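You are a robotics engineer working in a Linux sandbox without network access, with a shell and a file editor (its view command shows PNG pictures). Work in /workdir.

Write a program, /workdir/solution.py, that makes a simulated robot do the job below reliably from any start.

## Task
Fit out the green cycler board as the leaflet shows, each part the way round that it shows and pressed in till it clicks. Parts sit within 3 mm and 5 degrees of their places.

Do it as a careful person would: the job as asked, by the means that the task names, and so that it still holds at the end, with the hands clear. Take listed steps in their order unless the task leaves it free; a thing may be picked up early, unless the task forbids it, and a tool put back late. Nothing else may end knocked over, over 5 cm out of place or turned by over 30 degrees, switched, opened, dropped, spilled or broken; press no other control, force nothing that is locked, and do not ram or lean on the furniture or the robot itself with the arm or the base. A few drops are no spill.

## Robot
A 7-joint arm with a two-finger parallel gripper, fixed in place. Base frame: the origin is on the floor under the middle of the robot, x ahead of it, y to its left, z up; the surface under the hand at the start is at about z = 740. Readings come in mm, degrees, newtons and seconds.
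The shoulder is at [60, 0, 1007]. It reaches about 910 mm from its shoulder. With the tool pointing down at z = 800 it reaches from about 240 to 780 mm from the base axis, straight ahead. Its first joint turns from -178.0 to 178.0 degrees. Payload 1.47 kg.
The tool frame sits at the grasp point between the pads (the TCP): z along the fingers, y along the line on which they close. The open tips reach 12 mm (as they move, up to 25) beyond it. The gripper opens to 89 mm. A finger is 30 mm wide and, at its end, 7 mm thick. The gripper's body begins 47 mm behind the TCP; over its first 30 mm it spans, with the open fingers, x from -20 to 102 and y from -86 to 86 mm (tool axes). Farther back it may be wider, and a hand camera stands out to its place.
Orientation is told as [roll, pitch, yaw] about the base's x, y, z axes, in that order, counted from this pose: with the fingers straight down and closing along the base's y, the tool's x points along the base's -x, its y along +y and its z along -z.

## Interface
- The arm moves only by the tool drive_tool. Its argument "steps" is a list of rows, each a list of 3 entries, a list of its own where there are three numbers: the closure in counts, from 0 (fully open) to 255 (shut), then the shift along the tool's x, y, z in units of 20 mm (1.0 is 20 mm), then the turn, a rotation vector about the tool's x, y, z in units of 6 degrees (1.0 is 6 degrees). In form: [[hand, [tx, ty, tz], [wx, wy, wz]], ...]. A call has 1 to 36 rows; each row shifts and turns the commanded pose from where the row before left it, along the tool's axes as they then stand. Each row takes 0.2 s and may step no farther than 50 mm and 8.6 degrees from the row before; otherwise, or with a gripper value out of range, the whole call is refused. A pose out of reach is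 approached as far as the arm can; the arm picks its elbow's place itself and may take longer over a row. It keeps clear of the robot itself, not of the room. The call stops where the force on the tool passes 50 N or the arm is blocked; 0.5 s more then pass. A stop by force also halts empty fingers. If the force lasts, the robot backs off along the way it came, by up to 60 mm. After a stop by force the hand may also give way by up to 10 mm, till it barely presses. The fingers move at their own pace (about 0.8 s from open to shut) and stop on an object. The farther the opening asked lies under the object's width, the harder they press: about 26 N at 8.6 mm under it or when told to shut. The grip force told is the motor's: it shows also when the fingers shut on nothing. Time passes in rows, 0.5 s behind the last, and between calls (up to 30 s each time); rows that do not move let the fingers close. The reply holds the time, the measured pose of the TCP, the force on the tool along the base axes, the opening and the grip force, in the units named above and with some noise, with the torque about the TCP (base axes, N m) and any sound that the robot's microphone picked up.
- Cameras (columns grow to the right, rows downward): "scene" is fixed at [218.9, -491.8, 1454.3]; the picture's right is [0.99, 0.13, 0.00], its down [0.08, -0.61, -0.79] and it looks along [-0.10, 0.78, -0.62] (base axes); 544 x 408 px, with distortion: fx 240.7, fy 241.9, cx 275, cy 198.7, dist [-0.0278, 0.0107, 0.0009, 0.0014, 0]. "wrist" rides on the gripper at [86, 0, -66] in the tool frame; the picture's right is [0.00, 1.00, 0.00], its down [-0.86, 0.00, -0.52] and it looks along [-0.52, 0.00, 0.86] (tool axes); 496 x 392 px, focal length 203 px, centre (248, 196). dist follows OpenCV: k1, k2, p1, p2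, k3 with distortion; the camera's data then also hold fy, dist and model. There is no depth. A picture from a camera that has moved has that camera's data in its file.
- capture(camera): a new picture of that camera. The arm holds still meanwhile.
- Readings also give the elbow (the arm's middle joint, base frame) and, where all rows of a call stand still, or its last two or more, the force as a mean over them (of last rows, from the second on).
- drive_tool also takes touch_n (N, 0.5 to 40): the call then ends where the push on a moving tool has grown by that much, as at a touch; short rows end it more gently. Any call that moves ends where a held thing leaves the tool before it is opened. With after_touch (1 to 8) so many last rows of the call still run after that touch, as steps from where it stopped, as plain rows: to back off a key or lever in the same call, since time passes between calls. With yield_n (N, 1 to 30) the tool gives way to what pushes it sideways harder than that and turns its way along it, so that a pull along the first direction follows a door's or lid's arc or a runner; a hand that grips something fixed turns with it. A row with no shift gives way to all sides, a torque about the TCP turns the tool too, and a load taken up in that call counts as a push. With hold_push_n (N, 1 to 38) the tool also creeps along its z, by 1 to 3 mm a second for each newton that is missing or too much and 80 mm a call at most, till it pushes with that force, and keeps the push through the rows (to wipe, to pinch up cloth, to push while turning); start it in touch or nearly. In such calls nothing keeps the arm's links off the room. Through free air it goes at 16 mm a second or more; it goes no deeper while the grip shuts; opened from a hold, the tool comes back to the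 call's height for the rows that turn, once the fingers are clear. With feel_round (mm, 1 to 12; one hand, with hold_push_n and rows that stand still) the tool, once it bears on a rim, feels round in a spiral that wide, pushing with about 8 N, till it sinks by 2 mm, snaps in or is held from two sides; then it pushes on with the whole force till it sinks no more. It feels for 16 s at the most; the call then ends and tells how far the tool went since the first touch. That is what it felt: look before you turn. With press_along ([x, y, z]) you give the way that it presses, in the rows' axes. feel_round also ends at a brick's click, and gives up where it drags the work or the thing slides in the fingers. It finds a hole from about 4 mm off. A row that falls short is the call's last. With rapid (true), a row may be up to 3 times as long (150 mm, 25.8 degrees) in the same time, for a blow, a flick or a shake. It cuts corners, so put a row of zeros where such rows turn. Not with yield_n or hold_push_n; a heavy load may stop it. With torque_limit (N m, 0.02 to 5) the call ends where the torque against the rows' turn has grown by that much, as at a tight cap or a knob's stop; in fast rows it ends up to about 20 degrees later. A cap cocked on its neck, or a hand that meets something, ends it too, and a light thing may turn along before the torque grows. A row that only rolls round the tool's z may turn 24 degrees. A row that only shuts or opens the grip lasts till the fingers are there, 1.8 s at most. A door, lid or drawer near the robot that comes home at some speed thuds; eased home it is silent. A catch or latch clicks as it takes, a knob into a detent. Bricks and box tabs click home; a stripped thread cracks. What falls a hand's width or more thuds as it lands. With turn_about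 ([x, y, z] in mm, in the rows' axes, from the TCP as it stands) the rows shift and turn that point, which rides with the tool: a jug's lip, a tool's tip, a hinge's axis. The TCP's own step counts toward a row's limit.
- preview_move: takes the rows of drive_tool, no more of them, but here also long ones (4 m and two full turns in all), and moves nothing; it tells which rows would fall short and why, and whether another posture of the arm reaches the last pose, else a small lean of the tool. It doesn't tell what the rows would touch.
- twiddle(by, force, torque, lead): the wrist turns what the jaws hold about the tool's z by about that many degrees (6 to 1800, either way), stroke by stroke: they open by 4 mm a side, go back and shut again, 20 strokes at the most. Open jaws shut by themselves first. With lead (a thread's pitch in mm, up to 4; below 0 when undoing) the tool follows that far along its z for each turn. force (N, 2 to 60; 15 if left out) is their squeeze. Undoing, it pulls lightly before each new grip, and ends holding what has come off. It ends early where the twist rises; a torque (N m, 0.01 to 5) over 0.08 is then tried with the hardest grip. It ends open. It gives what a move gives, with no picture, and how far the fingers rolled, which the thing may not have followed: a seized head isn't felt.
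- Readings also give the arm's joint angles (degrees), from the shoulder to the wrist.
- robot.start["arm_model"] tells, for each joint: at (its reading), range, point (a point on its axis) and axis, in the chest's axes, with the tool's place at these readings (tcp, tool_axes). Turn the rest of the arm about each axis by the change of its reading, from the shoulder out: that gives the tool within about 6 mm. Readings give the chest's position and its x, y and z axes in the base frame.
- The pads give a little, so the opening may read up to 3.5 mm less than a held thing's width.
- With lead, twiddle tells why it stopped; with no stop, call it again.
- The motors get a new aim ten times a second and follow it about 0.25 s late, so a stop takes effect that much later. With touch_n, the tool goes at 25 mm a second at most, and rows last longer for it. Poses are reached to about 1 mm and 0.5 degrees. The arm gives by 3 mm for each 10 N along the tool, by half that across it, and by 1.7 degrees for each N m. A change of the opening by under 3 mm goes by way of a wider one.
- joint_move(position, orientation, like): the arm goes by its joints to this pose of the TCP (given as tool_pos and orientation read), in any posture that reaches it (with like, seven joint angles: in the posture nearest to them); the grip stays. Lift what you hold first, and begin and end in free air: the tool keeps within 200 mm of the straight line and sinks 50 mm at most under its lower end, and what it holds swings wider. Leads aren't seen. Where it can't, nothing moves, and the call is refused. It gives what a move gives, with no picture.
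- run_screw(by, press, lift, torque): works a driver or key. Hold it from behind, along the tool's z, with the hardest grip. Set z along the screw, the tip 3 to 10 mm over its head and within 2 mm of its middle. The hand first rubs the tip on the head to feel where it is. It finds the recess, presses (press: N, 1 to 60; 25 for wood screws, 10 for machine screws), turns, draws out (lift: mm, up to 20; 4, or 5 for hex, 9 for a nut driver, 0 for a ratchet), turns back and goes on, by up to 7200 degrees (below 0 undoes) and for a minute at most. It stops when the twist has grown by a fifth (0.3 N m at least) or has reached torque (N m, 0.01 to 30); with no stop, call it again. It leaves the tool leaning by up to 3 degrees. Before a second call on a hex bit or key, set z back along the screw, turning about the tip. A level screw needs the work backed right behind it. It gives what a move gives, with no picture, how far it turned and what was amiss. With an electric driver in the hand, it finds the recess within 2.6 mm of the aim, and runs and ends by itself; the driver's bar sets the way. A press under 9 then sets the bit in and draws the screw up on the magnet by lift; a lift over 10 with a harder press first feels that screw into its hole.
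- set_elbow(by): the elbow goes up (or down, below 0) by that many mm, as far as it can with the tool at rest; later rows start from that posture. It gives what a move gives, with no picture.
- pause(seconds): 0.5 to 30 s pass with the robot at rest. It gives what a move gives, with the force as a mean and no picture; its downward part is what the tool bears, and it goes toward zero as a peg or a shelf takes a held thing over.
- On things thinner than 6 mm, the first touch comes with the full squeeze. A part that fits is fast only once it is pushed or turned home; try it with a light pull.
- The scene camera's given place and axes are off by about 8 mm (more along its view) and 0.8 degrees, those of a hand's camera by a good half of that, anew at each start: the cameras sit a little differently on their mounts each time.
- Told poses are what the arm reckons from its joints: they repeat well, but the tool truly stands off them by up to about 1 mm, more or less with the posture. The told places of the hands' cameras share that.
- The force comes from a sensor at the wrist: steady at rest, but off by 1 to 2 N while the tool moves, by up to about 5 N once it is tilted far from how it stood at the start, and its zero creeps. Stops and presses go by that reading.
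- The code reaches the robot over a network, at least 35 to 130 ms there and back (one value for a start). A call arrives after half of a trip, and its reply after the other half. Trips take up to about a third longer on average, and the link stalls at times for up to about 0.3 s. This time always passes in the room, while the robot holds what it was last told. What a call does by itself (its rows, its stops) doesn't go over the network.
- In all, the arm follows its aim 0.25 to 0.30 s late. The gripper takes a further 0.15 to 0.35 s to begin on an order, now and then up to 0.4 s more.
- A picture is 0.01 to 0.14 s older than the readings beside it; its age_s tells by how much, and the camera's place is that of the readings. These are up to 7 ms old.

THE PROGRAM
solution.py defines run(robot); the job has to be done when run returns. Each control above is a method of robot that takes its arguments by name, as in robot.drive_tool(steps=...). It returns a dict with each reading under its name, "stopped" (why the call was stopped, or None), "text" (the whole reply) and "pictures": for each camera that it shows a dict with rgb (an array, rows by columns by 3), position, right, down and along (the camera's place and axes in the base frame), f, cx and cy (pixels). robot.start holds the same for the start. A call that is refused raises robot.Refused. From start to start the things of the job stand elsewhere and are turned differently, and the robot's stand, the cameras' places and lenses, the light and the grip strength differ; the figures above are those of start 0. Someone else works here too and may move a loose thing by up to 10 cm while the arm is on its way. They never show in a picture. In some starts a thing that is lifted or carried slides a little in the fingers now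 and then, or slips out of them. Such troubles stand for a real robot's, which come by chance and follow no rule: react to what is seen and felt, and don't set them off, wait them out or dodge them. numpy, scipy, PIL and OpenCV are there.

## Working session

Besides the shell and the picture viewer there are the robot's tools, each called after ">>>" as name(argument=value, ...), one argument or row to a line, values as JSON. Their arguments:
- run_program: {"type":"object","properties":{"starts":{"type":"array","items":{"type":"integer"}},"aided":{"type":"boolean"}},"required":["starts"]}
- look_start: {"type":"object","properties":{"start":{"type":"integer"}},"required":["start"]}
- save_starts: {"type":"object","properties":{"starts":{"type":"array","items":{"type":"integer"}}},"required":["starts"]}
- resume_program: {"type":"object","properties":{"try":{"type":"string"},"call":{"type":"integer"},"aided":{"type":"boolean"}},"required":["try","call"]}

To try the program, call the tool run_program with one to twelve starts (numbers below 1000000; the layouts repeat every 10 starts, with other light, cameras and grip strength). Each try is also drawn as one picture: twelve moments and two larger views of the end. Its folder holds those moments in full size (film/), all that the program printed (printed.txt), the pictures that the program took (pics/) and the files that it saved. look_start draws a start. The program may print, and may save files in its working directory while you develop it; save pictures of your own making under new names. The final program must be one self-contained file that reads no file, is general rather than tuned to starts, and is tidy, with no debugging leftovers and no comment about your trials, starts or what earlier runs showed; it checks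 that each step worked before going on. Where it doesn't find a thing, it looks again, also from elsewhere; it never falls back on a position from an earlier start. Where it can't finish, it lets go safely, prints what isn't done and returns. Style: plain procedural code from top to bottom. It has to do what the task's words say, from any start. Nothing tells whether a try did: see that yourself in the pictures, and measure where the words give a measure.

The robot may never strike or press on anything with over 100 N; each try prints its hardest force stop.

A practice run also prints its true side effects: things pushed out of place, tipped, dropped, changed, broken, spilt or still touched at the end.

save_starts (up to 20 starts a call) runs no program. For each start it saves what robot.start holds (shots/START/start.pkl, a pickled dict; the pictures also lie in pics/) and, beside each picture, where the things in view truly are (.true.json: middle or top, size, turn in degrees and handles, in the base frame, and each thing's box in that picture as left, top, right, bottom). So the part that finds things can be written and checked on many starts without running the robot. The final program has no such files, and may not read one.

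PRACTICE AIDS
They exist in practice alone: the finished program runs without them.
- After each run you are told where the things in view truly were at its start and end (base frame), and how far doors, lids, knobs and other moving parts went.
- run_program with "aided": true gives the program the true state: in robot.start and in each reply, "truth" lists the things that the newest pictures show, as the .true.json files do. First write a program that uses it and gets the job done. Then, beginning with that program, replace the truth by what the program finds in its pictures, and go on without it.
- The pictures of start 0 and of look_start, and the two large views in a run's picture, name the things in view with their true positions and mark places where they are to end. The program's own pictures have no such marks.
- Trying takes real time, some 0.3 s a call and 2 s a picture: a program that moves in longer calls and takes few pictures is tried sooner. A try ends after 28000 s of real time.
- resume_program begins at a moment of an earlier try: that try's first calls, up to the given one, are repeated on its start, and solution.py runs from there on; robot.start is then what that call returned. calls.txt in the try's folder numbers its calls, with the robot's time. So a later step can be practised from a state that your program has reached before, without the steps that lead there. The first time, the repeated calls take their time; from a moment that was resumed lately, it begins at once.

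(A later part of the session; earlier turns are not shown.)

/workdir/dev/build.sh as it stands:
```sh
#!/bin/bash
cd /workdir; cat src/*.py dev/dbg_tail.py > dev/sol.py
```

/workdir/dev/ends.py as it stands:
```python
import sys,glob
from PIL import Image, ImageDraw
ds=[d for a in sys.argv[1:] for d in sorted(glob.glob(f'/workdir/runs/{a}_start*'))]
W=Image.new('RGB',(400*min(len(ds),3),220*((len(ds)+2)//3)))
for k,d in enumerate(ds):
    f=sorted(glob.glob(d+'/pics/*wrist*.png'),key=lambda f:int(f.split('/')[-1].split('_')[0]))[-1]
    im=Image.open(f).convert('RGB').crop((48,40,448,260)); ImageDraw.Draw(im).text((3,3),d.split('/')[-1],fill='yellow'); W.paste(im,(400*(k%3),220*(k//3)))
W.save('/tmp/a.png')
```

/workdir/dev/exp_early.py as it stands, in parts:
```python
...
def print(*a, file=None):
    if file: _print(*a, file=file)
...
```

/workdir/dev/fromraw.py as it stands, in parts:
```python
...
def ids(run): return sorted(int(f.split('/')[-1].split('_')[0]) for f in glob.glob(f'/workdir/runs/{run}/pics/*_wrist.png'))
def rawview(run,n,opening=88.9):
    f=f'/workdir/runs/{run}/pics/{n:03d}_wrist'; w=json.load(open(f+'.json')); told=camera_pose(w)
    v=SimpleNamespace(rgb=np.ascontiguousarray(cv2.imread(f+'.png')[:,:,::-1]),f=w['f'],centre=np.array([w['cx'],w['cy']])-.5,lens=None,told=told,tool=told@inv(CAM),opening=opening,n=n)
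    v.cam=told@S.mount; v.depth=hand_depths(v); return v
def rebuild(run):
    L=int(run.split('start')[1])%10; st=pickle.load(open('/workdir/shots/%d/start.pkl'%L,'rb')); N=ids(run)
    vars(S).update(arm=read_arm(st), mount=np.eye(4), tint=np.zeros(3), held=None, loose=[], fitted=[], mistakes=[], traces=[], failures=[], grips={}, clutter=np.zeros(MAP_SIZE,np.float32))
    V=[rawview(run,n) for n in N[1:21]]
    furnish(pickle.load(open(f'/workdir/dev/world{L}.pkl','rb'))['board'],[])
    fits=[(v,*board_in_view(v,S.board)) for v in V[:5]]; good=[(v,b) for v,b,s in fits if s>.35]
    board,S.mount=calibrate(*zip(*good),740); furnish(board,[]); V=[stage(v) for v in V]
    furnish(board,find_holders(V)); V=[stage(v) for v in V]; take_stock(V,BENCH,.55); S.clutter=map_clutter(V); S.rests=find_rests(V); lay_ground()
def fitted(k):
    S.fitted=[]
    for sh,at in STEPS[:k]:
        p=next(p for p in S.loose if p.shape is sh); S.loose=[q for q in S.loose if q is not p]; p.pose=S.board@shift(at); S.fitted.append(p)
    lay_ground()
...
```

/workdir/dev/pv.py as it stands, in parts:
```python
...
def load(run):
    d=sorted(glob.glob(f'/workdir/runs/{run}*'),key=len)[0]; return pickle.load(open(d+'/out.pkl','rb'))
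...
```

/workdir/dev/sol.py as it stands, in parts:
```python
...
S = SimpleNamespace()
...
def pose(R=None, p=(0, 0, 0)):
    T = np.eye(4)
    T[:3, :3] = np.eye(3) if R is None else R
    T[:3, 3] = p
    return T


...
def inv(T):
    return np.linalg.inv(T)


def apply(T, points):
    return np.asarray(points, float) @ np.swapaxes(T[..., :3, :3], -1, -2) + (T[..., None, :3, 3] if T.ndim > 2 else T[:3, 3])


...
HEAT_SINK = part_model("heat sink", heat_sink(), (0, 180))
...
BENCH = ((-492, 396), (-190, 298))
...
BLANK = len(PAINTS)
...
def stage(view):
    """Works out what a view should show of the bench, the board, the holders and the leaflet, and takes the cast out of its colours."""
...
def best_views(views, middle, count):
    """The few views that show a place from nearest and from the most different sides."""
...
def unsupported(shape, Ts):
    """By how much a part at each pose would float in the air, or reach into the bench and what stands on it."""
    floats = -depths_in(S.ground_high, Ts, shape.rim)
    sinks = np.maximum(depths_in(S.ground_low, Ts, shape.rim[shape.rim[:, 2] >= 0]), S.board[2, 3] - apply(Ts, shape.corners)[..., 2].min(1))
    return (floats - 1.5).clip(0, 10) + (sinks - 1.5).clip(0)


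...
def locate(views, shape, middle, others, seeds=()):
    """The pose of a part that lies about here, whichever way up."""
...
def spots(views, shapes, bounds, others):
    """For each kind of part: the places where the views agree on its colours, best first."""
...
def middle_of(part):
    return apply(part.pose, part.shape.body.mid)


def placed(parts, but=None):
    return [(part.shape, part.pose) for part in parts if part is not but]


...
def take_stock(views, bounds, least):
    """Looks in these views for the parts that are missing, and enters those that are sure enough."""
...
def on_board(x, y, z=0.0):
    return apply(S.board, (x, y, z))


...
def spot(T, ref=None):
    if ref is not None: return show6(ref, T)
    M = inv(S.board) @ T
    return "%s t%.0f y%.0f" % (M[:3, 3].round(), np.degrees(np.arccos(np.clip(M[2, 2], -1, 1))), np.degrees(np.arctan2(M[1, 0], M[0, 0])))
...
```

>>> run_program(
  starts=[145,146,147,148,149],
)

```text
start 145: the program ran to its end; ended at 1798 s after 1138 calls; force stops 0; side effects: none; picture: runs/074_start145/film.png
truly, at the start (base frame, mm): blue relay middle [328.0, 582.0, 758.0], turned 107.0 degrees; red fuse middle [439.0, 599.0, 744.0], turned 153.0 degrees; terminal block middle [482.0, 106.0, 751.0], turned -133.0 degrees; grey relay middle [332.0, 246.0, 758.0], turned 126.0 degrees; yellow fuse middle [442.0, 518.0, 744.0], turned 81.0 degrees; terminal block middle [843.0, 6.0, 753.0], turned 29.0 degrees; grey relay middle [172.0, 414.0, 758.0], turned -1.0 degrees; blue fuse middle [180.0, 346.0, 744.0], turned -37.0 degrees; terminal block middle [758.0, -77.0, 753.0], turned -114.0 degrees; blue relay middle [319.0, 452.0, 766.0], turned 135.0 degrees; green fuse middle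 [507.0, 624.0, 744.0], turned 151.0 degrees; terminal block middle [644.0, -101.0, 753.0], turned 86.0 degrees; converter module middle [643.0, 91.0, 753.0], turned -139.0 degrees; display module middle [550.0, 58.0, 750.0], turned 132.0 degrees; red knob middle [694.0, 148.0, 748.0], turned 129.0 degrees; white knob middle [528.0, 7.0, 748.0], turned -159.0 degrees
truly, at the end (base frame, mm): blue relay middle [472.0, 355.0, 776.0], turned -46.0 degrees; red fuse middle [434.0, 318.0, 774.0], turned 135.0 degrees; terminal block middle [507.0, 179.0, 771.0], turned -45.0 degrees; grey relay middle [507.0, 320.0, 776.0], turned -45.0 degrees; yellow fuse middle [470.0, 283.0, 774.0], turned 135.0 degrees; terminal block middle [436.0, 250.0, 771.0], turned -45.0 degrees; grey relay middle [542.0, 285.0, 776.0], turned -44.0 degrees; blue fuse middle [505.0, 247.0, 774.0], turned 135.0 degrees; terminal block middle [472.0, 214.0, 771.0], turned -45.0 degrees; blue relay middle [577.0, 250.0, 776.0], turned -45.0 degrees; green fuse middle [540.0, 212.0, 774.0], turned 135.0 degrees; terminal block middle [401.0, 285.0, 771.0], turned -45.0 degrees; converter module middle [636.0, 194.0, 768.0], turned -45.0 degrees; display module middle [598.0, 157.0, 768.0], turned -45.0 degrees; red knob middle [547.0, 141.0, 772.0], turned -6.0 degrees; white knob middle [583.0, 106.0, 772.0], turned 55.0 degrees
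Not done: the heat sink at x = 105, y = 47 mm on the board.

start 146: the program ran to its end; ended at 1078 s after 748 calls; force stops 0; side effects: none; picture: runs/074_start146/film.png
truly, at the start (base frame, mm): blue relay middle [373.0, 524.0, 758.0], turned -137.0 degrees; red fuse middle [165.0, 308.0, 744.0], turned -67.0 degrees; terminal block middle [728.0, -177.0, 753.0], turned 47.0 degrees; grey relay middle [450.0, 490.0, 758.0], turned -34.0 degrees; yellow fuse middle [181.0, 363.0, 744.0], turned -111.0 degrees; terminal block middle [549.0, -28.0, 753.0], turned 34.0 degrees; grey relay middle [368.0, 145.0, 753.0], turned -161.0 degrees; blue fuse middle [245.0, 221.0, 744.0], turned 69.0 degrees; terminal block middle [465.0, 65.0, 753.0], turned -113.0 degrees; blue relay middle [324.0, 499.0, 758.0], turned 18.0 degrees; green fuse middle [332.0, 157.0, 744.0], turned 161.0 degrees; terminal block middle [717.0, 91.0, 753.0], turned -122.0 degrees; converter module middle [835.0, -52.0, 753.0], turned -133.0 degrees; display module middle [716.0, -40.0, 760.0], turned -45.0 degrees; red knob middle [875.0, -6.0, 748.0], turned 16.0 degrees; white knob middle [449.0, 12.0, 748.0], turned -39.0 degrees
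truly, at the end (base frame, mm): blue relay middle [578.0, 179.0, 776.0], turned -45.0 degrees; red fuse middle [434.0, 247.0, 774.0], turned 135.0 degrees; terminal block middle [472.0, 144.0, 771.0], turned -45.0 degrees; grey relay middle [507.0, 250.0, 776.0], turned -45.0 degrees; yellow fuse middle [470.0, 212.0, 774.0], turned 135.0 degrees; terminal block middle [401.0, 214.0, 771.0], turned -45.0 degrees; grey relay middle [542.0, 214.0, 776.0], turned -44.0 degrees; blue fuse middle [505.0, 177.0, 774.0], turned -45.0 degrees; terminal block middle [436.0, 179.0, 771.0], turned -45.0 degrees; blue relay middle [472.0, 285.0, 776.0], turned -44.0 degrees; green fuse middle [540.0, 141.0, 774.0], turned 135.0 degrees; terminal block middle [507.0, 108.0, 771.0], turned -45.0 degrees; converter module middle [636.0, 124.0, 768.0], turned -45.0 degrees; display module middle [599.0, 86.0, 769.0], turned -45.0 degrees; red knob middle [547.0, 71.0, 772.0], turned 148.0 degrees; white knob middle [583.0, 35.0, 772.0], turned 20.0 degrees

start 147: the program ran to its end; ended at 1270 s after 861 calls; force stops 0; side effects: none; picture: runs/074_start147/film.png
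truly, at the start (base frame, mm): blue relay middle [359.0, 387.0, 756.0], turned 44.0 degrees; red fuse middle [68.0, 385.0, 744.0], turned -43.0 degrees; terminal block middle [591.0, 113.0, 755.0], turned 134.0 degrees; grey relay middle [110.0, 354.0, 758.0], turned -42.0 degrees; yellow fuse middle [271.0, 215.0, 744.0], turned -33.0 degrees; terminal block middle [359.0, 152.0, 751.0], turned -94.0 degrees; grey relay middle [461.0, 608.0, 758.0], turned 143.0 degrees; blue fuse middle [310.0, 244.0, 747.0], turned 34.0 degrees; terminal block middle [757.0, 123.0, 753.0], turned -135.0 degrees; blue relay middle [128.0, 459.0, 758.0], turned 147.0 degrees; green fuse middle [137.0, 319.0, 744.0], turned 52.0 degrees; terminal block middle [462.0, -13.0, 753.0], turned 28.0 degrees; converter module middle [443.0, 64.0, 750.0], turned -21.0 degrees; display module middle [800.0, 148.0, 750.0], turned -26.0 degrees; red knob middle [528.0, -13.0, 765.0], turned -144.0 degrees; white knob middle [761.0, 49.0, 765.0], turned 160.0 degrees
truly, at the end (base frame, mm): blue relay middle [507.0, 249.0, 776.0], turned -46.0 degrees; red fuse middle [363.0, 318.0, 774.0], turned 135.0 degrees; terminal block middle [401.0, 214.0, 771.0], turned -44.0 degrees; grey relay middle [436.0, 320.0, 776.0], turned -45.0 degrees; yellow fuse middle [399.0, 283.0, 774.0], turned -45.0 degrees; terminal block middle [436.0, 179.0, 771.0], turned -45.0 degrees; grey relay middle [472.0, 285.0, 776.0], turned -45.0 degrees; blue fuse middle [434.0, 247.0, 774.0], turned 135.0 degrees; terminal block middle [366.0, 250.0, 771.0], turned -45.0 degrees; blue relay middle [401.0, 356.0, 776.0], turned -45.0 degrees; green fuse middle [470.0, 212.0, 774.0], turned 135.0 degrees;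 terminal block middle [330.0, 285.0, 771.0], turned -45.0 degrees; converter module middle [565.0, 194.0, 768.0], turned -45.0 degrees; display module middle [528.0, 157.0, 768.0], turned -45.0 degrees; red knob middle [477.0, 141.0, 772.0], turned -92.0 degrees; white knob middle [512.0, 106.0, 772.0], turned -136.0 degrees

start 148: the program ran to its end; ended at 1461 s after 947 calls; force stops 0; side effects: none; picture: runs/074_start148/film.png
truly, at the start (base frame, mm): blue relay middle [412.0, 619.0, 758.0], turned 93.0 degrees; red fuse middle [330.0, 271.0, 744.0], turned 174.0 degrees; terminal block middle [894.0, 145.0, 753.0], turned 88.0 degrees; grey relay middle [414.0, 445.0, 758.0], turned -131.0 degrees; yellow fuse middle [353.0, 219.0, 744.0], turned -52.0 degrees; terminal block middle [565.0, -48.0, 753.0], turned 59.0 degrees; grey relay middle [370.0, 400.0, 758.0], turned -125.0 degrees; blue fuse middle [190.0, 328.0, 744.0], turned 48.0 degrees; terminal block middle [780.0, 24.0, 753.0], turned -126.0 degrees; blue relay middle [194.0, 507.0, 758.0], turned 18.0 degrees; green fuse middle [96.0, 504.0, 744.0], turned -138.0 degrees; terminal block middle [624.0, -104.0, 753.0], turned 86.0 degrees; converter module middle [519.0, 86.0, 750.0], turned -139.0 degrees; display module middle [777.0, 152.0, 755.0], turned 31.0 degrees; red knob middle [650.0, 220.0, 764.0], turned 112.0 degrees; white knob middle [450.0, 66.0, 748.0], turned 81.0 degrees
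truly, at the end (base frame, mm): blue relay middle [543.0, 285.0, 776.0], turned -45.0 degrees; red fuse middle [398.0, 354.0, 774.0], turned 135.0 degrees; terminal block middle [401.0, 285.0, 771.0], turned -45.0 degrees; grey relay middle [471.0, 356.0, 776.0], turned -44.0 degrees; yellow fuse middle [434.0, 318.0, 774.0], turned 135.0 degrees; terminal block middle [436.0, 250.0, 771.0], turned -45.0 degrees; grey relay middle [507.0, 320.0, 776.0], turned -45.0 degrees; blue fuse middle [469.0, 283.0, 774.0], turned 135.0 degrees; terminal block middle [366.0, 320.0, 771.0], turned -44.0 degrees; blue relay middle [436.0, 391.0, 776.0], turned -45.0 degrees; green fuse middle [505.0, 247.0, 774.0], turned 135.0 degrees; terminal block middle [472.0, 214.0, 771.0], turned -44.0 degrees; converter module middle [600.0, 230.0, 768.0], turned -45.0 degrees; display module middle [563.0, 192.0, 768.0], turned -45.0 degrees; red knob middle [512.0, 177.0, 772.0], turned -66.0 degrees; white knob middle [547.0, 141.0, 772.0], turned -164.0 degrees

start 149: the program ran to its end; ended at 1310 s after 885 calls; force stops 0; side effects: none; picture: runs/074_start149/film.png
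truly, at the start (base frame, mm): blue relay middle [375.0, 136.0, 753.0], turned 117.0 degrees; red fuse middle [336.0, 367.0, 745.0], turned 44.0 degrees; terminal block middle [616.0, -147.0, 753.0], turned 27.0 degrees; grey relay middle [294.0, 614.0, 758.0], turned 84.0 degrees; yellow fuse middle [254.0, 248.0, 744.0], turned 147.0 degrees; terminal block middle [307.0, 194.0, 753.0], turned -69.0 degrees; grey relay middle [214.0, 558.0, 758.0], turned -24.0 degrees; blue fuse middle [134.0, 323.0, 744.0], turned 15.0 degrees; terminal block middle [658.0, -108.0, 748.0], turned 27.0 degrees; blue relay middle [100.0, 446.0, 755.0], turned 132.0 degrees; green fuse middle [429.0, 563.0, 744.0], turned -156.0 degrees; terminal block middle [821.0, 171.0, 753.0], turned 32.0 degrees; converter module middle [442.0, 105.0, 754.0], turned -115.0 degrees; display module middle [517.0, 59.0, 754.0], turned -175.0 degrees; red knob middle [499.0, 138.0, 764.0], turned 42.0 degrees; white knob middle [577.0, 91.0, 750.0], turned 56.0 degrees
truly, at the end (base frame, mm): blue relay middle [507.0, 250.0, 776.0], turned -46.0 degrees; red fuse middle [363.0, 318.0, 774.0], turned 135.0 degrees; terminal block middle [366.0, 250.0, 771.0], turned -46.0 degrees; grey relay middle [472.0, 285.0, 776.0], turned -44.0 degrees; yellow fuse middle [399.0, 283.0, 774.0], turned 135.0 degrees; terminal block middle [330.0, 285.0, 771.0], turned -44.0 degrees; grey relay middle [436.0, 320.0, 776.0], turned -45.0 degrees; blue fuse middle [434.0, 247.0, 774.0], turned 135.0 degrees; terminal block middle [436.0, 179.0, 771.0], turned -45.0 degrees; blue relay middle [401.0, 356.0, 776.0], turned -46.0 degrees; green fuse middle [470.0, 212.0, 774.0], turned 135.0 degrees;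 terminal block middle [401.0, 214.0, 771.0], turned -45.0 degrees; converter module middle [565.0, 194.0, 768.0], turned -45.0 degrees; display module middle [527.0, 157.0, 768.0], turned -44.0 degrees; red knob middle [477.0, 141.0, 772.0], turned -35.0 degrees; white knob middle [512.0, 106.0, 772.0], turned 30.0 degrees
```

```bash
cd /workdir; for s in 145 146 147 148 149; do echo "== $s: $(cat runs/074_start$s/printed.txt | tail -3)"; done; python dev/ends.py 074; cp /tmp/a.png /tmp/b.png; ls runs/074_start145/pics/*wrist*.png | wc -l; ls runs/074_start145/pics/ | grep png | tr '\n' ' '; cat dev/raw.py; cat dev/fromraw.py
```

```text
== 145: Not done: the heat sink at x = 105, y = 47 mm on the board.
== 146: 
== 147: 
== 148: 
== 149: 
171
000_scene.png 000_wrist.png 006_wrist.png 013_wrist.png 018_wrist.png 021_wrist.png 026_wrist.png 033_wrist.png 039_wrist.png 044_wrist.png 047_wrist.png 052_wrist.png 058_wrist.png 063_wrist.png 066_wrist.png 073_wrist.png 079_wrist.png 084_wrist.png 089_wrist.png 095_wrist.png 1006_wrist.png 100_wrist.png 1011_wrist.png 1028_wrist.png 1041_wrist.png 1045_wrist.png 1048_wrist.png 1051_wrist.png 1055_wrist.png 1059_wrist.png 105_wrist.png 1063_wrist.png 1066_wrist.png 1069_wrist.png 1073_wrist.png 1077_wrist.png 1082_wrist.png 1085_wrist.png 1089_wrist.png 1095_wrist.png 1101_wrist.png 1106_wrist.png 110_wrist.png 1110_wrist.png 1114_wrist.png 1118_wrist.png 1122_wrist.png 1125_wrist.png 1130_wrist.png 1134_wrist.png 1137_wrist.png 1141_wrist.png 1146_wrist.png 1150_wrist.png 1153_wrist.png 1158_wrist.png 1164_wrist.png 1168_wrist.png 1172_wrist.png 1177_wrist.png 1181_wrist.png 1185_wrist.png 1189_wrist.png 1193_wrist.png 1196_wrist.png 1199_wrist.png 1202_wrist.png 125_wrist.png 139_wrist.png 144_wrist.png 163_wrist.png 174_wrist.png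 180_wrist.png 197_wrist.png 210_wrist.png 216_wrist.png 270_wrist.png 282_wrist.png 288_wrist.png 300_wrist.png 308_wrist.png 314_wrist.png 333_wrist.png 345_wrist.png 352_wrist.png 365_wrist.png 373_wrist.png 378_wrist.png 394_wrist.png 407_wrist.png 412_wrist.png 429_wrist.png 436_wrist.png 441_wrist.png 454_wrist.png 467_wrist.png 472_wrist.png 485_wrist.png 492_wrist.png 497_wrist.png 509_wrist.png 522_wrist.png 527_wrist.png 544_wrist.png 557_wrist.png 561_wrist.png 576_wrist.png 584_wrist.png 590_wrist.png 603_wrist.png 615_wrist.png 622_wrist.png 638_wrist.png 645_wrist.png 651_wrist.png 668_wrist.png 679_wrist.png 685_wrist.png 691_wrist.png 699_wrist.png 705_wrist.png 711_wrist.png 725_wrist.png 738_wrist.png 743_wrist.png 748_wrist.png 754_wrist.png 760_wrist.png 766_wrist.png 772_wrist.png 794_wrist.png 798_wrist.png 801_wrist.png 804_wrist.png 808_wrist.png 812_wrist.png 815_wrist.png 818_wrist.png 822_wrist.png 826_wrist.png 832_wrist.png 835_wrist.png 839_wrist.png 845_wrist.png 850_wrist.png 855_wrist.png 859_wrist.png 863_wrist.png 867_wrist.png 871_wrist.png 875_wrist.png 880_wrist.png 884_wrist.png 887_wrist.png 891_wrist.png 896_wrist.png 900_wrist.png 903_wrist.png 908_wrist.png 913_wrist.png 917_wrist.png 921_wrist.png 926_wrist.png 931_wrist.png 935_wrist.png 939_wrist.png 943_wrist.png 947_wrist.png 960_wrist.png 972_wrist.png 978_wrist.png 995_wrist.png # raw.py RUN_startN ncols scale id id ... : contact sheet of a try's own pics -> /tmp/a.png
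import sys,glob,cv2,numpy as np
d=sorted(glob.glob(f'/workdir/runs/{sys.argv[1]}*'),key=len)[0]; nc=int(sys.argv[2]); sc=float(sys.argv[3]); ims=[]
for a in sys.argv[4:]:
    im=cv2.imread(f'{d}/pics/{int(a):03d}_wrist.png'); im=(255*(im/255.)**.75).astype('u1'); im=cv2.resize(im,None,fx=sc,fy=sc,interpolation=cv2.INTER_AREA if sc<1 else cv2.INTER_CUBIC)
    cv2.putText(im,a,(3,14),0,.5,(0,255,255),1); ims.append(im)
while len(ims)%nc: ims.append(ims[0]*0)
cv2.imwrite('/tmp/a.png',np.vstack([np.hstack(ims[i:i+nc]) for i in range(0,len(ims),nc)]))
# rebuilds the room from a final-build try's own pictures
import sys,glob,json; sys.path.insert(0,'/workdir/dev')
from replan import *
CAM=pose(np.array([[0,1,0],[-np.cos(np.radians(31)),0,-np.sin(np.radians(31))],[-np.sin(np.radians(31)),0,np.cos(np.radians(31))]]).T,CAMERA_IN_TOOL)
def ids(run): return sorted(int(f.split('/')[-1].split('_')[0]) for f in glob.glob(f'/workdir/runs/{run}/pics/*_wrist.png'))
def rawview(run,n,opening=88.9):
    f=f'/workdir/runs/{run}/pics/{n:03d}_wrist'; w=json.load(open(f+'.json')); told=camera_pose(w)
    v=SimpleNamespace(rgb=np.ascontiguousarray(cv2.imread(f+'.png')[:,:,::-1]),f=w['f'],centre=np.array([w['cx'],w['cy']])-.5,lens=None,told=told,tool=told@inv(CAM),opening=opening,n=n)
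    v.cam=told@S.mount; v.depth=hand_depths(v); return v
def rebuild(run):
    L=int(run.split('start')[1])%10; st=pickle.load(open('/workdir/shots/%d/start.pkl'%L,'rb')); N=ids(run)
    vars(S).update(arm=read_arm(st), mount=np.eye(4), tint=np.zeros(3), held=None, loose=[], fitted=[], mistakes=[], traces=[], failures=[], grips={}, clutter=np.zeros(MAP_SIZE,np.float32))
    V=[rawview(run,n) for n in N[1:21]]
    furnish(pickle.load(open(f'/workdir/dev/world{L}.pkl','rb'))['board'],[])
    fits=[(v,*board_in_view(v,S.board)) for v in V[:5]]; good=[(v,b) for v,b,s in fits if s>.35]
    board,S.mount=calibrate(*zip(*good),740); furnish(board,[]); V=[stage(v) for v in V]
    furnish(board,find_holders(V)); V=[stage(v) for v in V]; take_stock(V,BENCH,.55); S.clutter=map_clutter(V); S.rests=find_rests(V); lay_ground()
def fitted(k):
    S.fitted=[]
    for sh,at in STEPS[:k]:
        p=next(p for p in S.loose if p.shape is sh); S.loose=[q for q in S.loose if q is not p]; p.pose=S.board@shift(at); S.fitted.append(p)
    lay_ground()
def dump(name):
    pickle.dump(dict(views=[dict(loose=[(p.shape.name,p.pose) for p in S.loose],fitted=[(p.shape.name,p.pose) for p in S.fitted])],board=S.board,mount=S.mount,holders=S.holders,clutter=S.clutter,rests=S.rests),open(f'/workdir/runs/{name}/out.pkl','wb'))
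```

View /tmp/b.png

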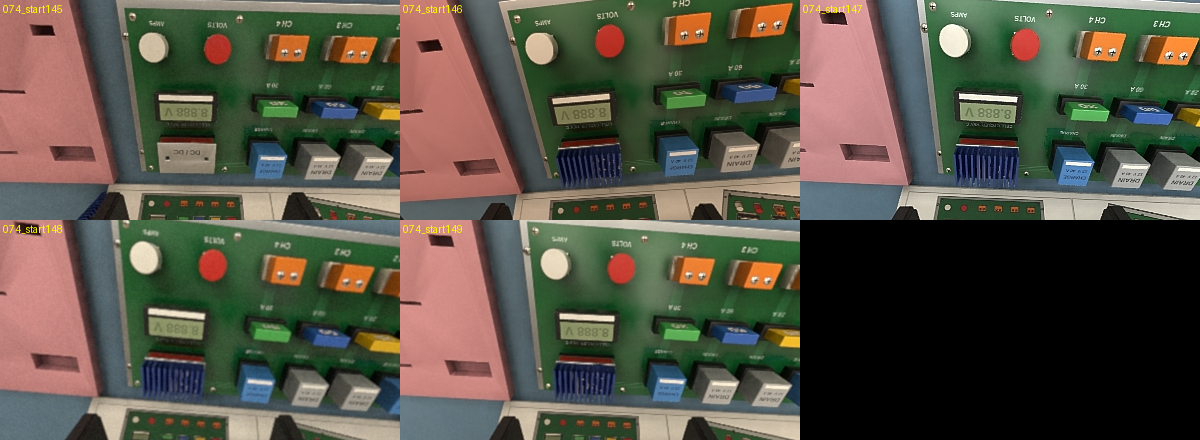

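View /workdir/runs/074_start145/film.png

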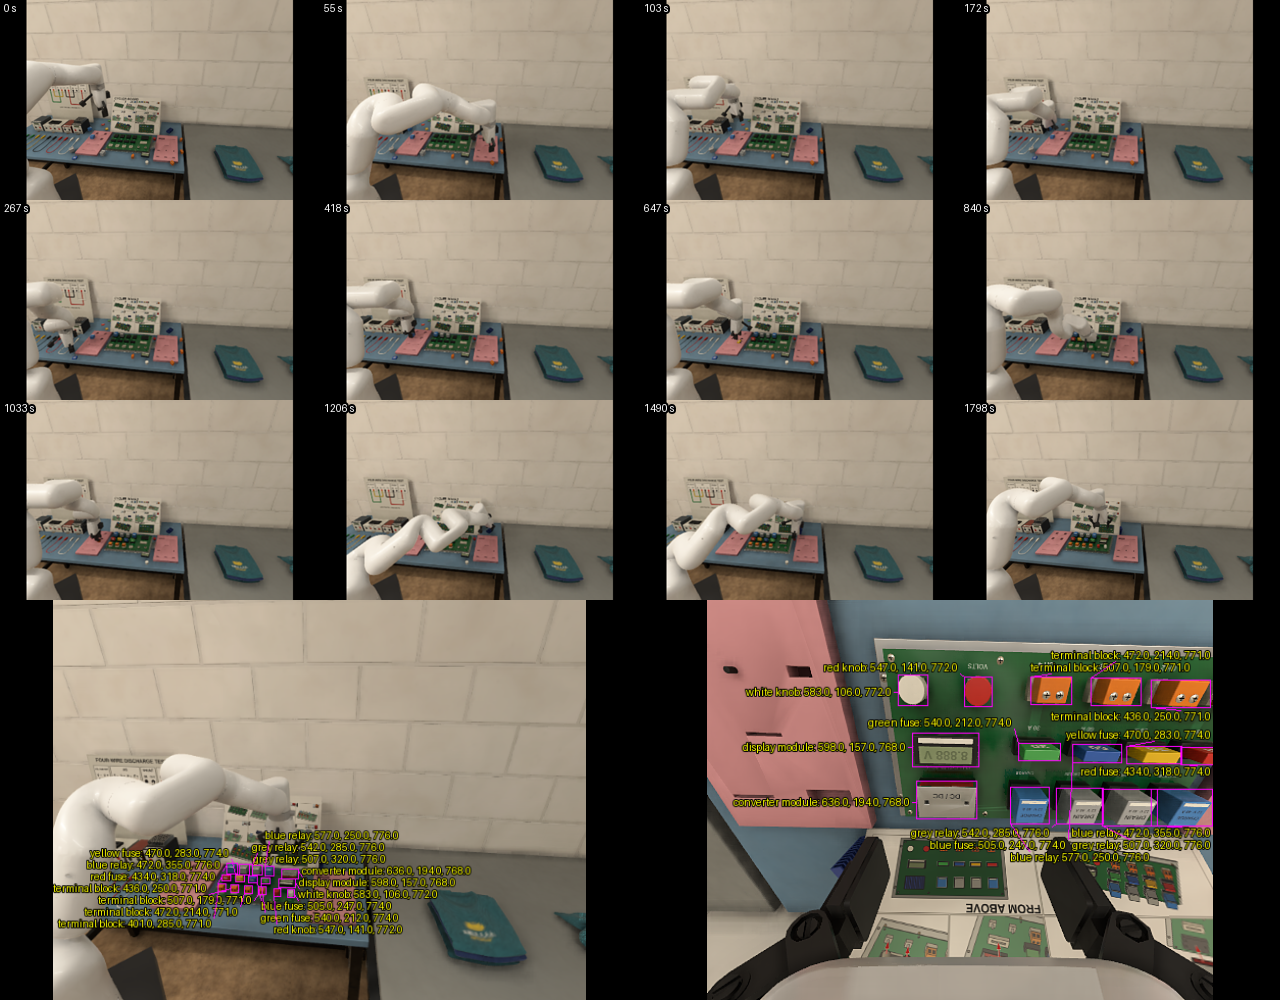

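```bash
cd /workdir && python dev/raw.py 074_start145 4 0.75 738 743 748 754 760 766 772 794 798 801 804 808; awk '$1>=700 && $1<=770' runs/074_start145/calls.txt | tr '\n' ';'; for L in 5; do python - <<'E'
import json,glob
for f in glob.glob('/workdir/shots/5/pics/*true.json')+glob.glob('/workdir/shots/5/*true.json'):
    d=json.load(open(f)); d=d if isinstance(d,list) else d.get('things',d)
    print(f,[x for x in d if 'sink' in str(x)])
E
done
```

```text
700 1179.6 s joint_move;701 1180.8 s drive_tool;702 1181.6 s drive_tool;703 1181.7 s capture;704 1183.9 s drive_tool;705 1186.1 s joint_move;706 1188.2 s joint_move;707 1189.2 s drive_tool;708 1190.0 s drive_tool;709 1190.1 s capture;710 1193.5 s drive_tool;711 1195.5 s joint_move;712 1197.5 s joint_move;713 1198.9 s drive_tool;714 1199.7 s drive_tool;715 1199.7 s capture;716 1201.6 s drive_tool;717 1202.6 s drive_tool;718 1203.6 s drive_tool;719 1204.6 s drive_tool;720 1205.6 s drive_tool;721 1206.8 s drive_tool;722 1208.4 s drive_tool;723 1210.2 s drive_tool;724 1211.2 s drive_tool;725 1214.0 s drive_tool;726 1216.2 s drive_tool;727 1217.9 s drive_tool;728 1219.9 s joint_move;729 1221.0 s joint_move;730 1222.6 s drive_tool;731 1223.6 s drive_tool;732 1225.6 s drive_tool;733 1227.0 s joint_move;734 1228.4 s drive_tool;735 1228.5 s capture;736 1231.0 s joint_move;737 1233.2 s joint_move;738 1234.0 s drive_tool;739 1234.1 s capture;740 1236.2 s joint_move;741 1237.0 s drive_tool;742 1237.1 s capture;743 1240.3 s joint_move;744 1241.1 s drive_tool;745 1241.1 s capture;746 1243.2 s joint_move;747 1245.2 s joint_move;748 1246.0 s drive_tool;749 1246.1 s capture;750 1248.5 s joint_move;751 1250.8 s joint_move;752 1251.6 s drive_tool;753 1251.6 s capture;754 1254.4 s joint_move;755 1255.2 s drive_tool;756 1255.2 s capture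;757 1256.9 s joint_move;758 1257.7 s drive_tool;759 1257.7 s capture;760 1260.1 s joint_move;761 1261.3 s drive_tool;762 1262.1 s drive_tool;763 1262.1 s capture;764 1264.3 s joint_move;765 1266.3 s joint_move;766 1267.1 s drive_tool;767 1267.1 s capture;768 1270.1 s joint_move;769 1272.8 s joint_move;770 1275.6 s joint_move;/workdir/shots/5/pics/000_wrist.true.json []
/workdir/shots/5/pics/000_scene.true.json []
```

View /tmp/a.png

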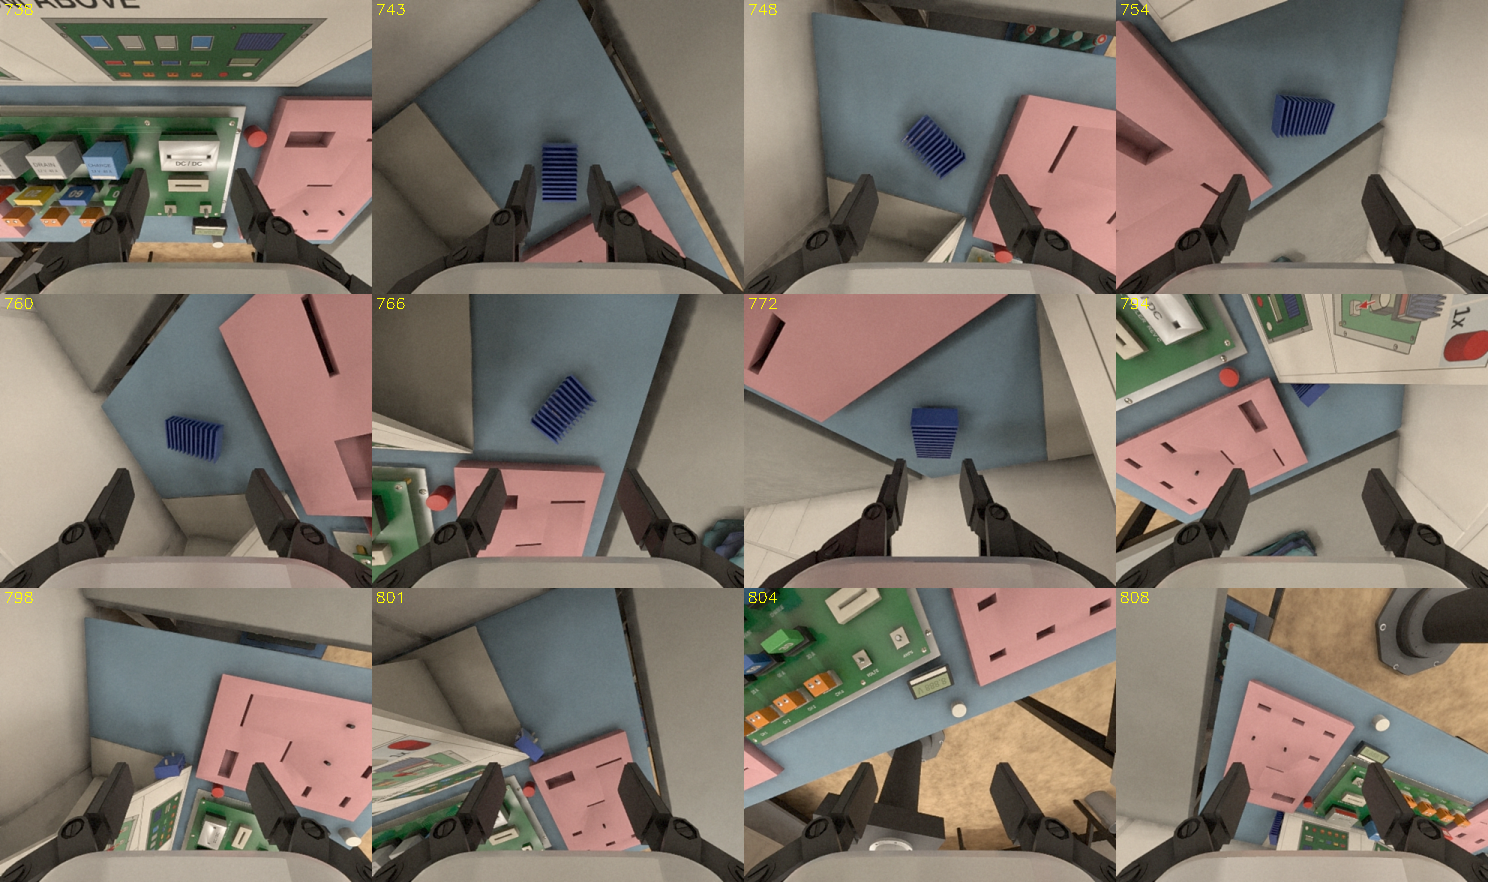

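```bash
cd /workdir && cat > solution.py <<'E'
def run(robot):
    print(robot.start["text"])
    print([t for t in robot.start.get("truth", []) if "sink" in str(t)])
    r = robot.capture(camera="wrist")
    print([t for t in r.get("truth", []) if "sink" in str(t)])
    r = robot.capture(camera="scene")
    print([t for t in r.get("truth", []) if "sink" in str(t)])
E
cat dev/exp_resume.py; cat dev/replan.py
```

```text
_run0, _fit_out = run, fit_out
_print = print
def print(*a, file=None):
    if file: _print(*a, file=file)
def run(robot):
    st = robot.start
    n = open("/tmp/resume_start").read().split()[0]
    st.update({k: v for k, v in pickle.load(open(f"/workdir/shots/{n}/start.pkl", "rb")).items() if k in ("arm_model", "chest axes", "chest position")})
    st["pictures"] = {c: robot.capture(camera=c)["pictures"][c] for c in ("scene", "wrist")}
    _run0(robot)
def fit_out():
    for part in list(S.loose):
        for shape, at in STEPS:
            if shape is part.shape and same_pose(shape, part.pose, S.board @ shift(at), 5, 10):
                S.loose = [p for p in S.loose if p is not part]; S.fitted.append(part); part.pose = S.board @ shift(at)
    want = [int(x) for x in open("/tmp/resume_start").read().split()[1:]]
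    if want[0] > 13 and not is_fitted(CONVERTER):
        S.fitted.append(SimpleNamespace(shape=CONVERTER, pose=S.board @ shift(STEPS[12][1])))
    S.latched = len(S.fitted); lay_ground()
    note("fitted", [p.shape.name for p in S.fitted], "loose", [p.shape.name for p in S.loose])
    for k in want:
        shape, at = STEPS[k]
        note("==== step", shape.name); ok = fit_part(shape, S.board @ shift(at)); note("result", ok)
_plan_move = plan_move
def plan_move(*a, **k):
    S.forced = getattr(S, "forced", 0) + 1
    return None if S.forced <= int(open("/tmp/resume_force").read()) else _plan_move(*a, **k)
# replan.py RUN view shape-name [view shape-name ...]: plan_move offline
import sys; sys.path.insert(0,'/workdir/dev')
from pv import *
def scene(run,n):
    o=load(run); st=pickle.load(open('/workdir/shots/%d/start.pkl'%(int(run.split('start')[1])%10),'rb')); c=o['views'][n]
    mk=lambda L:[SimpleNamespace(shape=kind(a),pose=T,tries=0) for a,T in L]
    vars(S).update(arm=read_arm(st), loose=mk(c['loose']), fitted=mk(c['fitted']), clutter=o['clutter'], failures=[], mount=o['mount'], tint=np.zeros(3), held=None, rests=o['rests'], mistakes=[])
    S.grips=getattr(S,'grips',{}); furnish(o['board'],o['holders']); return o
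def tell(p):
    seat=S.board@shift(next(at for k,at in STEPS if k is p.shape and not is_taken(at)))
    t=time.process_time(); plan=plan_move(p,seat,[q for q in S.loose if q is not p])
    if plan is None: print(p.shape.name,spot(p.pose),'NO PLAN %.1fs'%(time.process_time()-t)); return
    J=postures(plan.pick[None])[0]
    print(p.shape.name,spot(p.pose),'%.1f'%plan.cost,'seat' if plan.seated else 'rest','tilt',tilt_of(plan.pick).round(),tilt_of(plan.place).round(),np.round(plan.openings),np.degrees(J[0]).round(),spot(plan.place),'%.1fs'%(time.process_time()-t))
    return plan
if __name__=='__main__':
    for n,name in zip(sys.argv[2::2],sys.argv[3::2]):
        scene(sys.argv[1],int(n))
        for p in S.loose:
            if name in p.shape.name: tell(p)
```

>>> resume_program(
  try="074_start145",
  call=729,
  aided=true,
)

```text
start 145: the program ran to its end; ended at 1221 s after 2 calls; force stops 0; side effects: none; picture: runs/075_start145/film.png
truly, at the start (base frame, mm): blue relay middle [328.0, 582.0, 758.0], turned 107.0 degrees; red fuse middle [439.0, 599.0, 744.0], turned 153.0 degrees; terminal block middle [482.0, 106.0, 751.0], turned -133.0 degrees; grey relay middle [332.0, 246.0, 758.0], turned 126.0 degrees; yellow fuse middle [442.0, 518.0, 744.0], turned 81.0 degrees; terminal block middle [843.0, 6.0, 753.0], turned 29.0 degrees; grey relay middle [172.0, 414.0, 758.0], turned -1.0 degrees; blue fuse middle [180.0, 346.0, 744.0], turned -37.0 degrees; terminal block middle [758.0, -77.0, 753.0], turned -114.0 degrees; blue relay middle [319.0, 452.0, 766.0], turned 135.0 degrees; green fuse middle [507.0, 624.0, 744.0], turned 151.0 degrees; terminal block middle [644.0, -101.0, 753.0], turned 86.0 degrees;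 converter module middle [643.0, 91.0, 753.0], turned -139.0 degrees; display module middle [550.0, 58.0, 750.0], turned 132.0 degrees; red knob middle [694.0, 148.0, 748.0], turned 129.0 degrees; white knob middle [528.0, 7.0, 748.0], turned -159.0 degrees
truly, at the end (base frame, mm): terminal block middle [507.0, 179.0, 771.0], turned -45.0 degrees; grey relay middle [507.0, 320.0, 776.0], turned -45.0 degrees; yellow fuse middle [470.0, 283.0, 774.0], turned 135.0 degrees; terminal block middle [436.0, 250.0, 771.0], turned -45.0 degrees; grey relay middle [542.0, 285.0, 776.0], turned -44.0 degrees; blue fuse middle [505.0, 247.0, 774.0], turned 135.0 degrees; terminal block middle [472.0, 214.0, 771.0], turned -45.0 degrees; blue relay middle [577.0, 250.0, 776.0], turned -45.0 degrees; green fuse middle [540.0, 212.0, 774.0], turned 135.0 degrees; terminal block middle [401.0, 285.0, 771.0], turned -45.0 degrees; converter module middle [636.0, 194.0, 768.0], turned -45.0 degrees; display module middle [550.0, 58.0, 750.0], turned 132.0 degrees; red knob middle [694.0, 148.0, 748.0], turned 129.0 degrees; white knob middle [528.0, 7.0, 748.0], turned -159.0 degrees; heat sink middle [783.0, 180.0, 769.0], turned -45.0 degrees; module holder middle [709.0, 24.0, 752.0], turned -45.0 degrees
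t: 1220.9
tool_pos: [797.9, 130.8, 869.6]
orientation: [13.8, -5.1, -56.5]
ft_force: [-0.5, 0.1, -0.2]
ft_torque: [-0.02, -0.07, 0.0]
opening: 0.0
finger_force: 21.4
joint angles: [1.3, 54.3, 15.8, 57.5, -14.1, 55.1, -108.4]
elbow: [327.2, 20.9, 1136.9]
chest position: [-0.1, -0.0, 1007.1]
chest axes: [[1.0, 0.0, 0.0], [0.0, 1.0, 0.0], [0.0, 0.0, 1.0]]
stopped: the held thing left the tool; the commanded pose is now the measured one
[]
[]
[{'name': 'heat sink', 'centre': [783.0, 180.0, 769.0], 'size': [56.0, 34.0, 23.0], 'yaw': -45.0, 'tilt': 79, 'foot_top_z': [739.0, 800.0]}]
```

```bash
cd /workdir && cp dev/final_v073.py solution.py; python - <<'E'
import cv2,numpy as np
ims=[]
for n,(x,y) in ((794,(255,130)),(798,(225,238)),(801,(210,208)),(808,(215,320))):
    im=cv2.imread(f'runs/074_start145/pics/{n}_wrist.png')[y-55:y+55,x-55:x+55]
    ims.append(cv2.resize((255*(im/255.)**.7).astype('u1'),None,fx=3.4,fy=3.4,interpolation=cv2.INTER_CUBIC))
cv2.imwrite('/tmp/b.png',np.hstack(ims))
E
python dev/raw.py 074_start145 4 0.75 812 815 818 822 826 832 875 880 884 887 891 896; cat dev/stock.py
```

```text
# stock.py RUN...: take_stock offline on the survey views; compares with what the run had
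import sys; sys.path.insert(0,'/workdir/dev')
from replan import *
for run in sys.argv[1:]:
    o=scene(run,21); old=S.loose; S.loose=[]; S.clutter=0*S.clutter
    n=next(i for i,c in enumerate(o['views']) if c['loose'])
    V=[stage(vw(o,i)) for i in range(1,n)]; V=[stage(v) for v in V]
    take_stock(V,BENCH,0.55)
    odd=[(p.shape.name,spot(p.pose),round(p.sure,2)) for p in S.loose if not any(q.shape is p.shape and np.linalg.norm(middle_of(p)-middle_of(q))<4 for q in old)]
    print(run,len(S.loose),odd,[(p.shape.name[:9],"c%.2f e%.2f"%(p.colour,p.edges)) for p in S.loose if p.shape.name in('heat sink','blue fuse')],'min sure %.2f'%min(p.sure for p in S.loose),flush=True)
```

View /tmp/b.png

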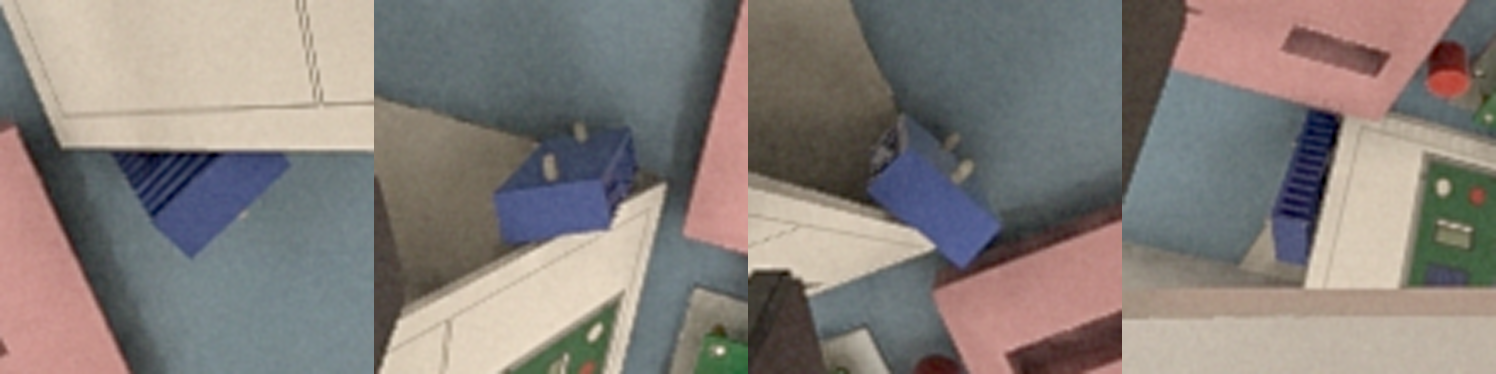

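View /tmp/a.png

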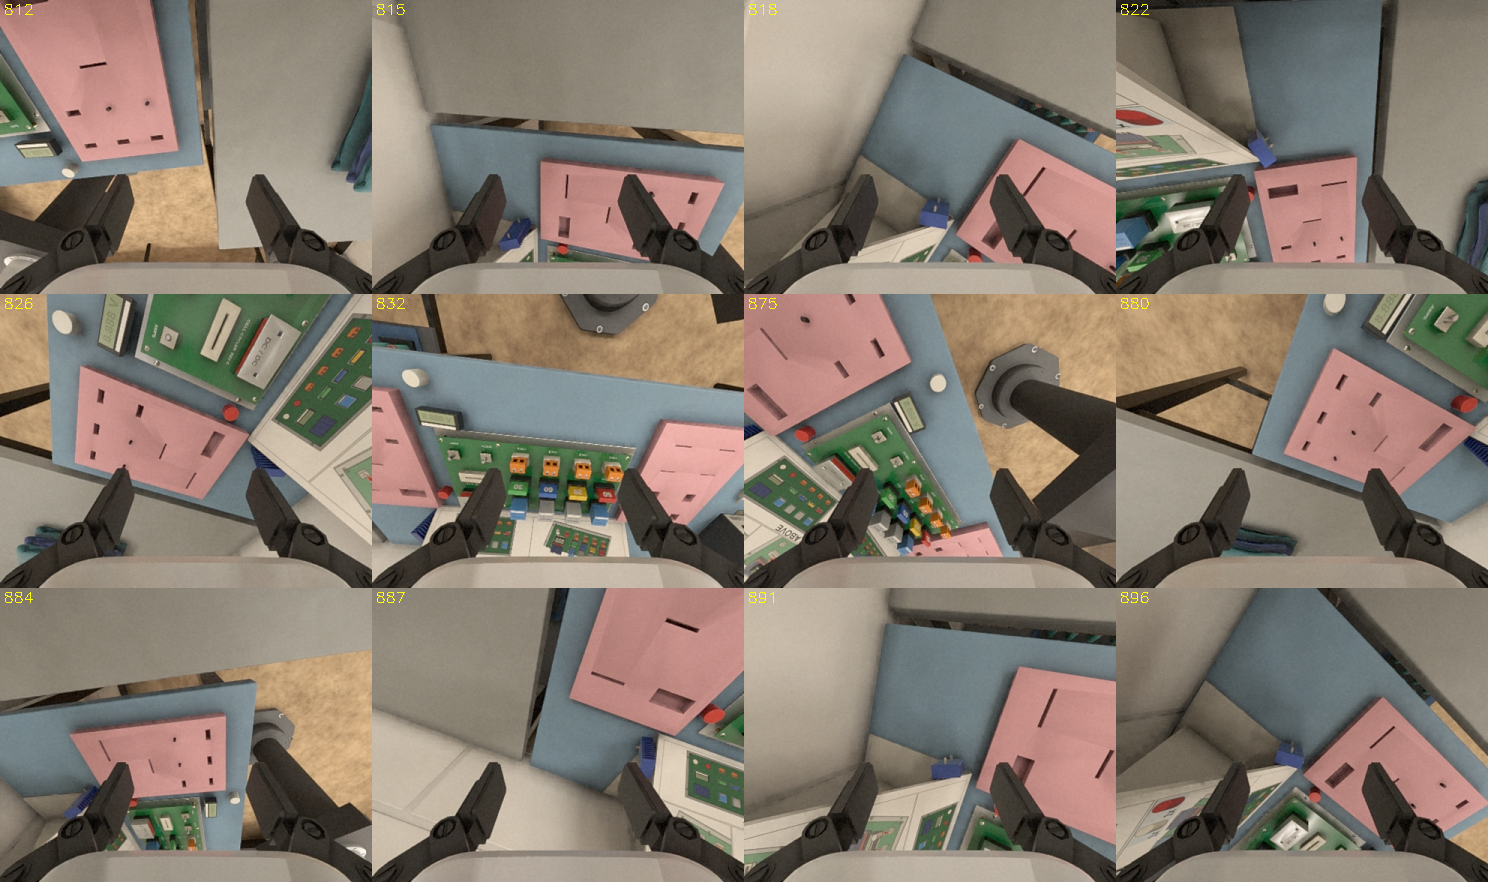

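```bash
cd /workdir && dev/build.sh && cat > dev/t145.py <<'E'
import sys; sys.path.insert(0,'/workdir/dev')
from fromraw import *
run='074_start145'
rebuild(run); print([(p.shape.name,spot(p.pose)) for p in S.loose if p.shape is HEAT_SINK], [spot(h) for h in S.holders])
fitted(13); S.loose=[p for p in S.loose if p.shape is not HEAT_SINK]
N=ids(run)
sets={'trace':[794,798,801],'s90':[n for n in N if 804<=n<=871],'s0':[n for n in N if 875<=n<=947]}
for k,ns in sets.items():
    V=[stage(rawview(run,n)) for n in ns]
    known=placed(S.loose+S.fitted)
    pl=next(spots(V,[HEAT_SINK],BENCH,known))
    print(k,len(V),[(round(float(s),3),apply(inv(S.board),p).round()) for s,p in pl[:4]])
    mid=on_board(219,141,29); near=best_views(V,mid,5); print(' near',[v.n for v in near])
    f=locate(near,HEAT_SINK,mid,known); print(' ',spot(f.pose),apply(inv(S.board),middle_of(f)).round(),'c%.2f e%.2f sure %.2f'%(f.colour,f.edges,f.sure),unsupported(HEAT_SINK,f.pose[None]))
    before=len(S.loose); take_stock(V,BENCH,0.55); print('  stock',[(spot(p.pose),round(p.sure,2)) for p in S.loose[before:]]); S.loose=S.loose[:before]
ims=[]
for n in (794,798,801,818,822,896):
    v=stage(rawview(run,n)); im=v.rgb.copy(); im[v.expected==BLANK]=im[v.expected==BLANK]*0.6+(100,0,0); ims.append(im)
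cv2.imwrite('/tmp/a.png',np.vstack([np.hstack(ims[:3]),np.hstack(ims[3:])])[:,:,::-1])
E
OMP_NUM_THREADS=1 python dev/t145.py
```

```text
[('heat sink', '[294. 165.   6.] t0 y57')] ['[277. -21.  -0.] t0 y0', '[-263.  -25.   -0.] t0 y-0']
trace 3 [(0.084, array([224., 130.,  35.]))]
 near [798, 801, 794]
  [228. 148.  38.] t86 y-87 [220. 147.  38.] c0.22 e0.18 sure 0.29 [0.]
  stock []
s90 17 [(0.168, array([220., 130.,  39.]))]
 near [822, 815, 818, 808, 867]
  [223. 130.  39.] t100 y-86 [215. 132.  38.] c0.31 e0.21 sure 0.36 [0.]
  stock []
s0 18 [(0.13, array([220., 130.,  15.]))]
 near [887, 896, 891, 884, 900]
  [222. 132.  70.] t109 y-124 [220. 139.  67.] c0.21 e0.21 sure 0.32 [0.1]
  stock []
```

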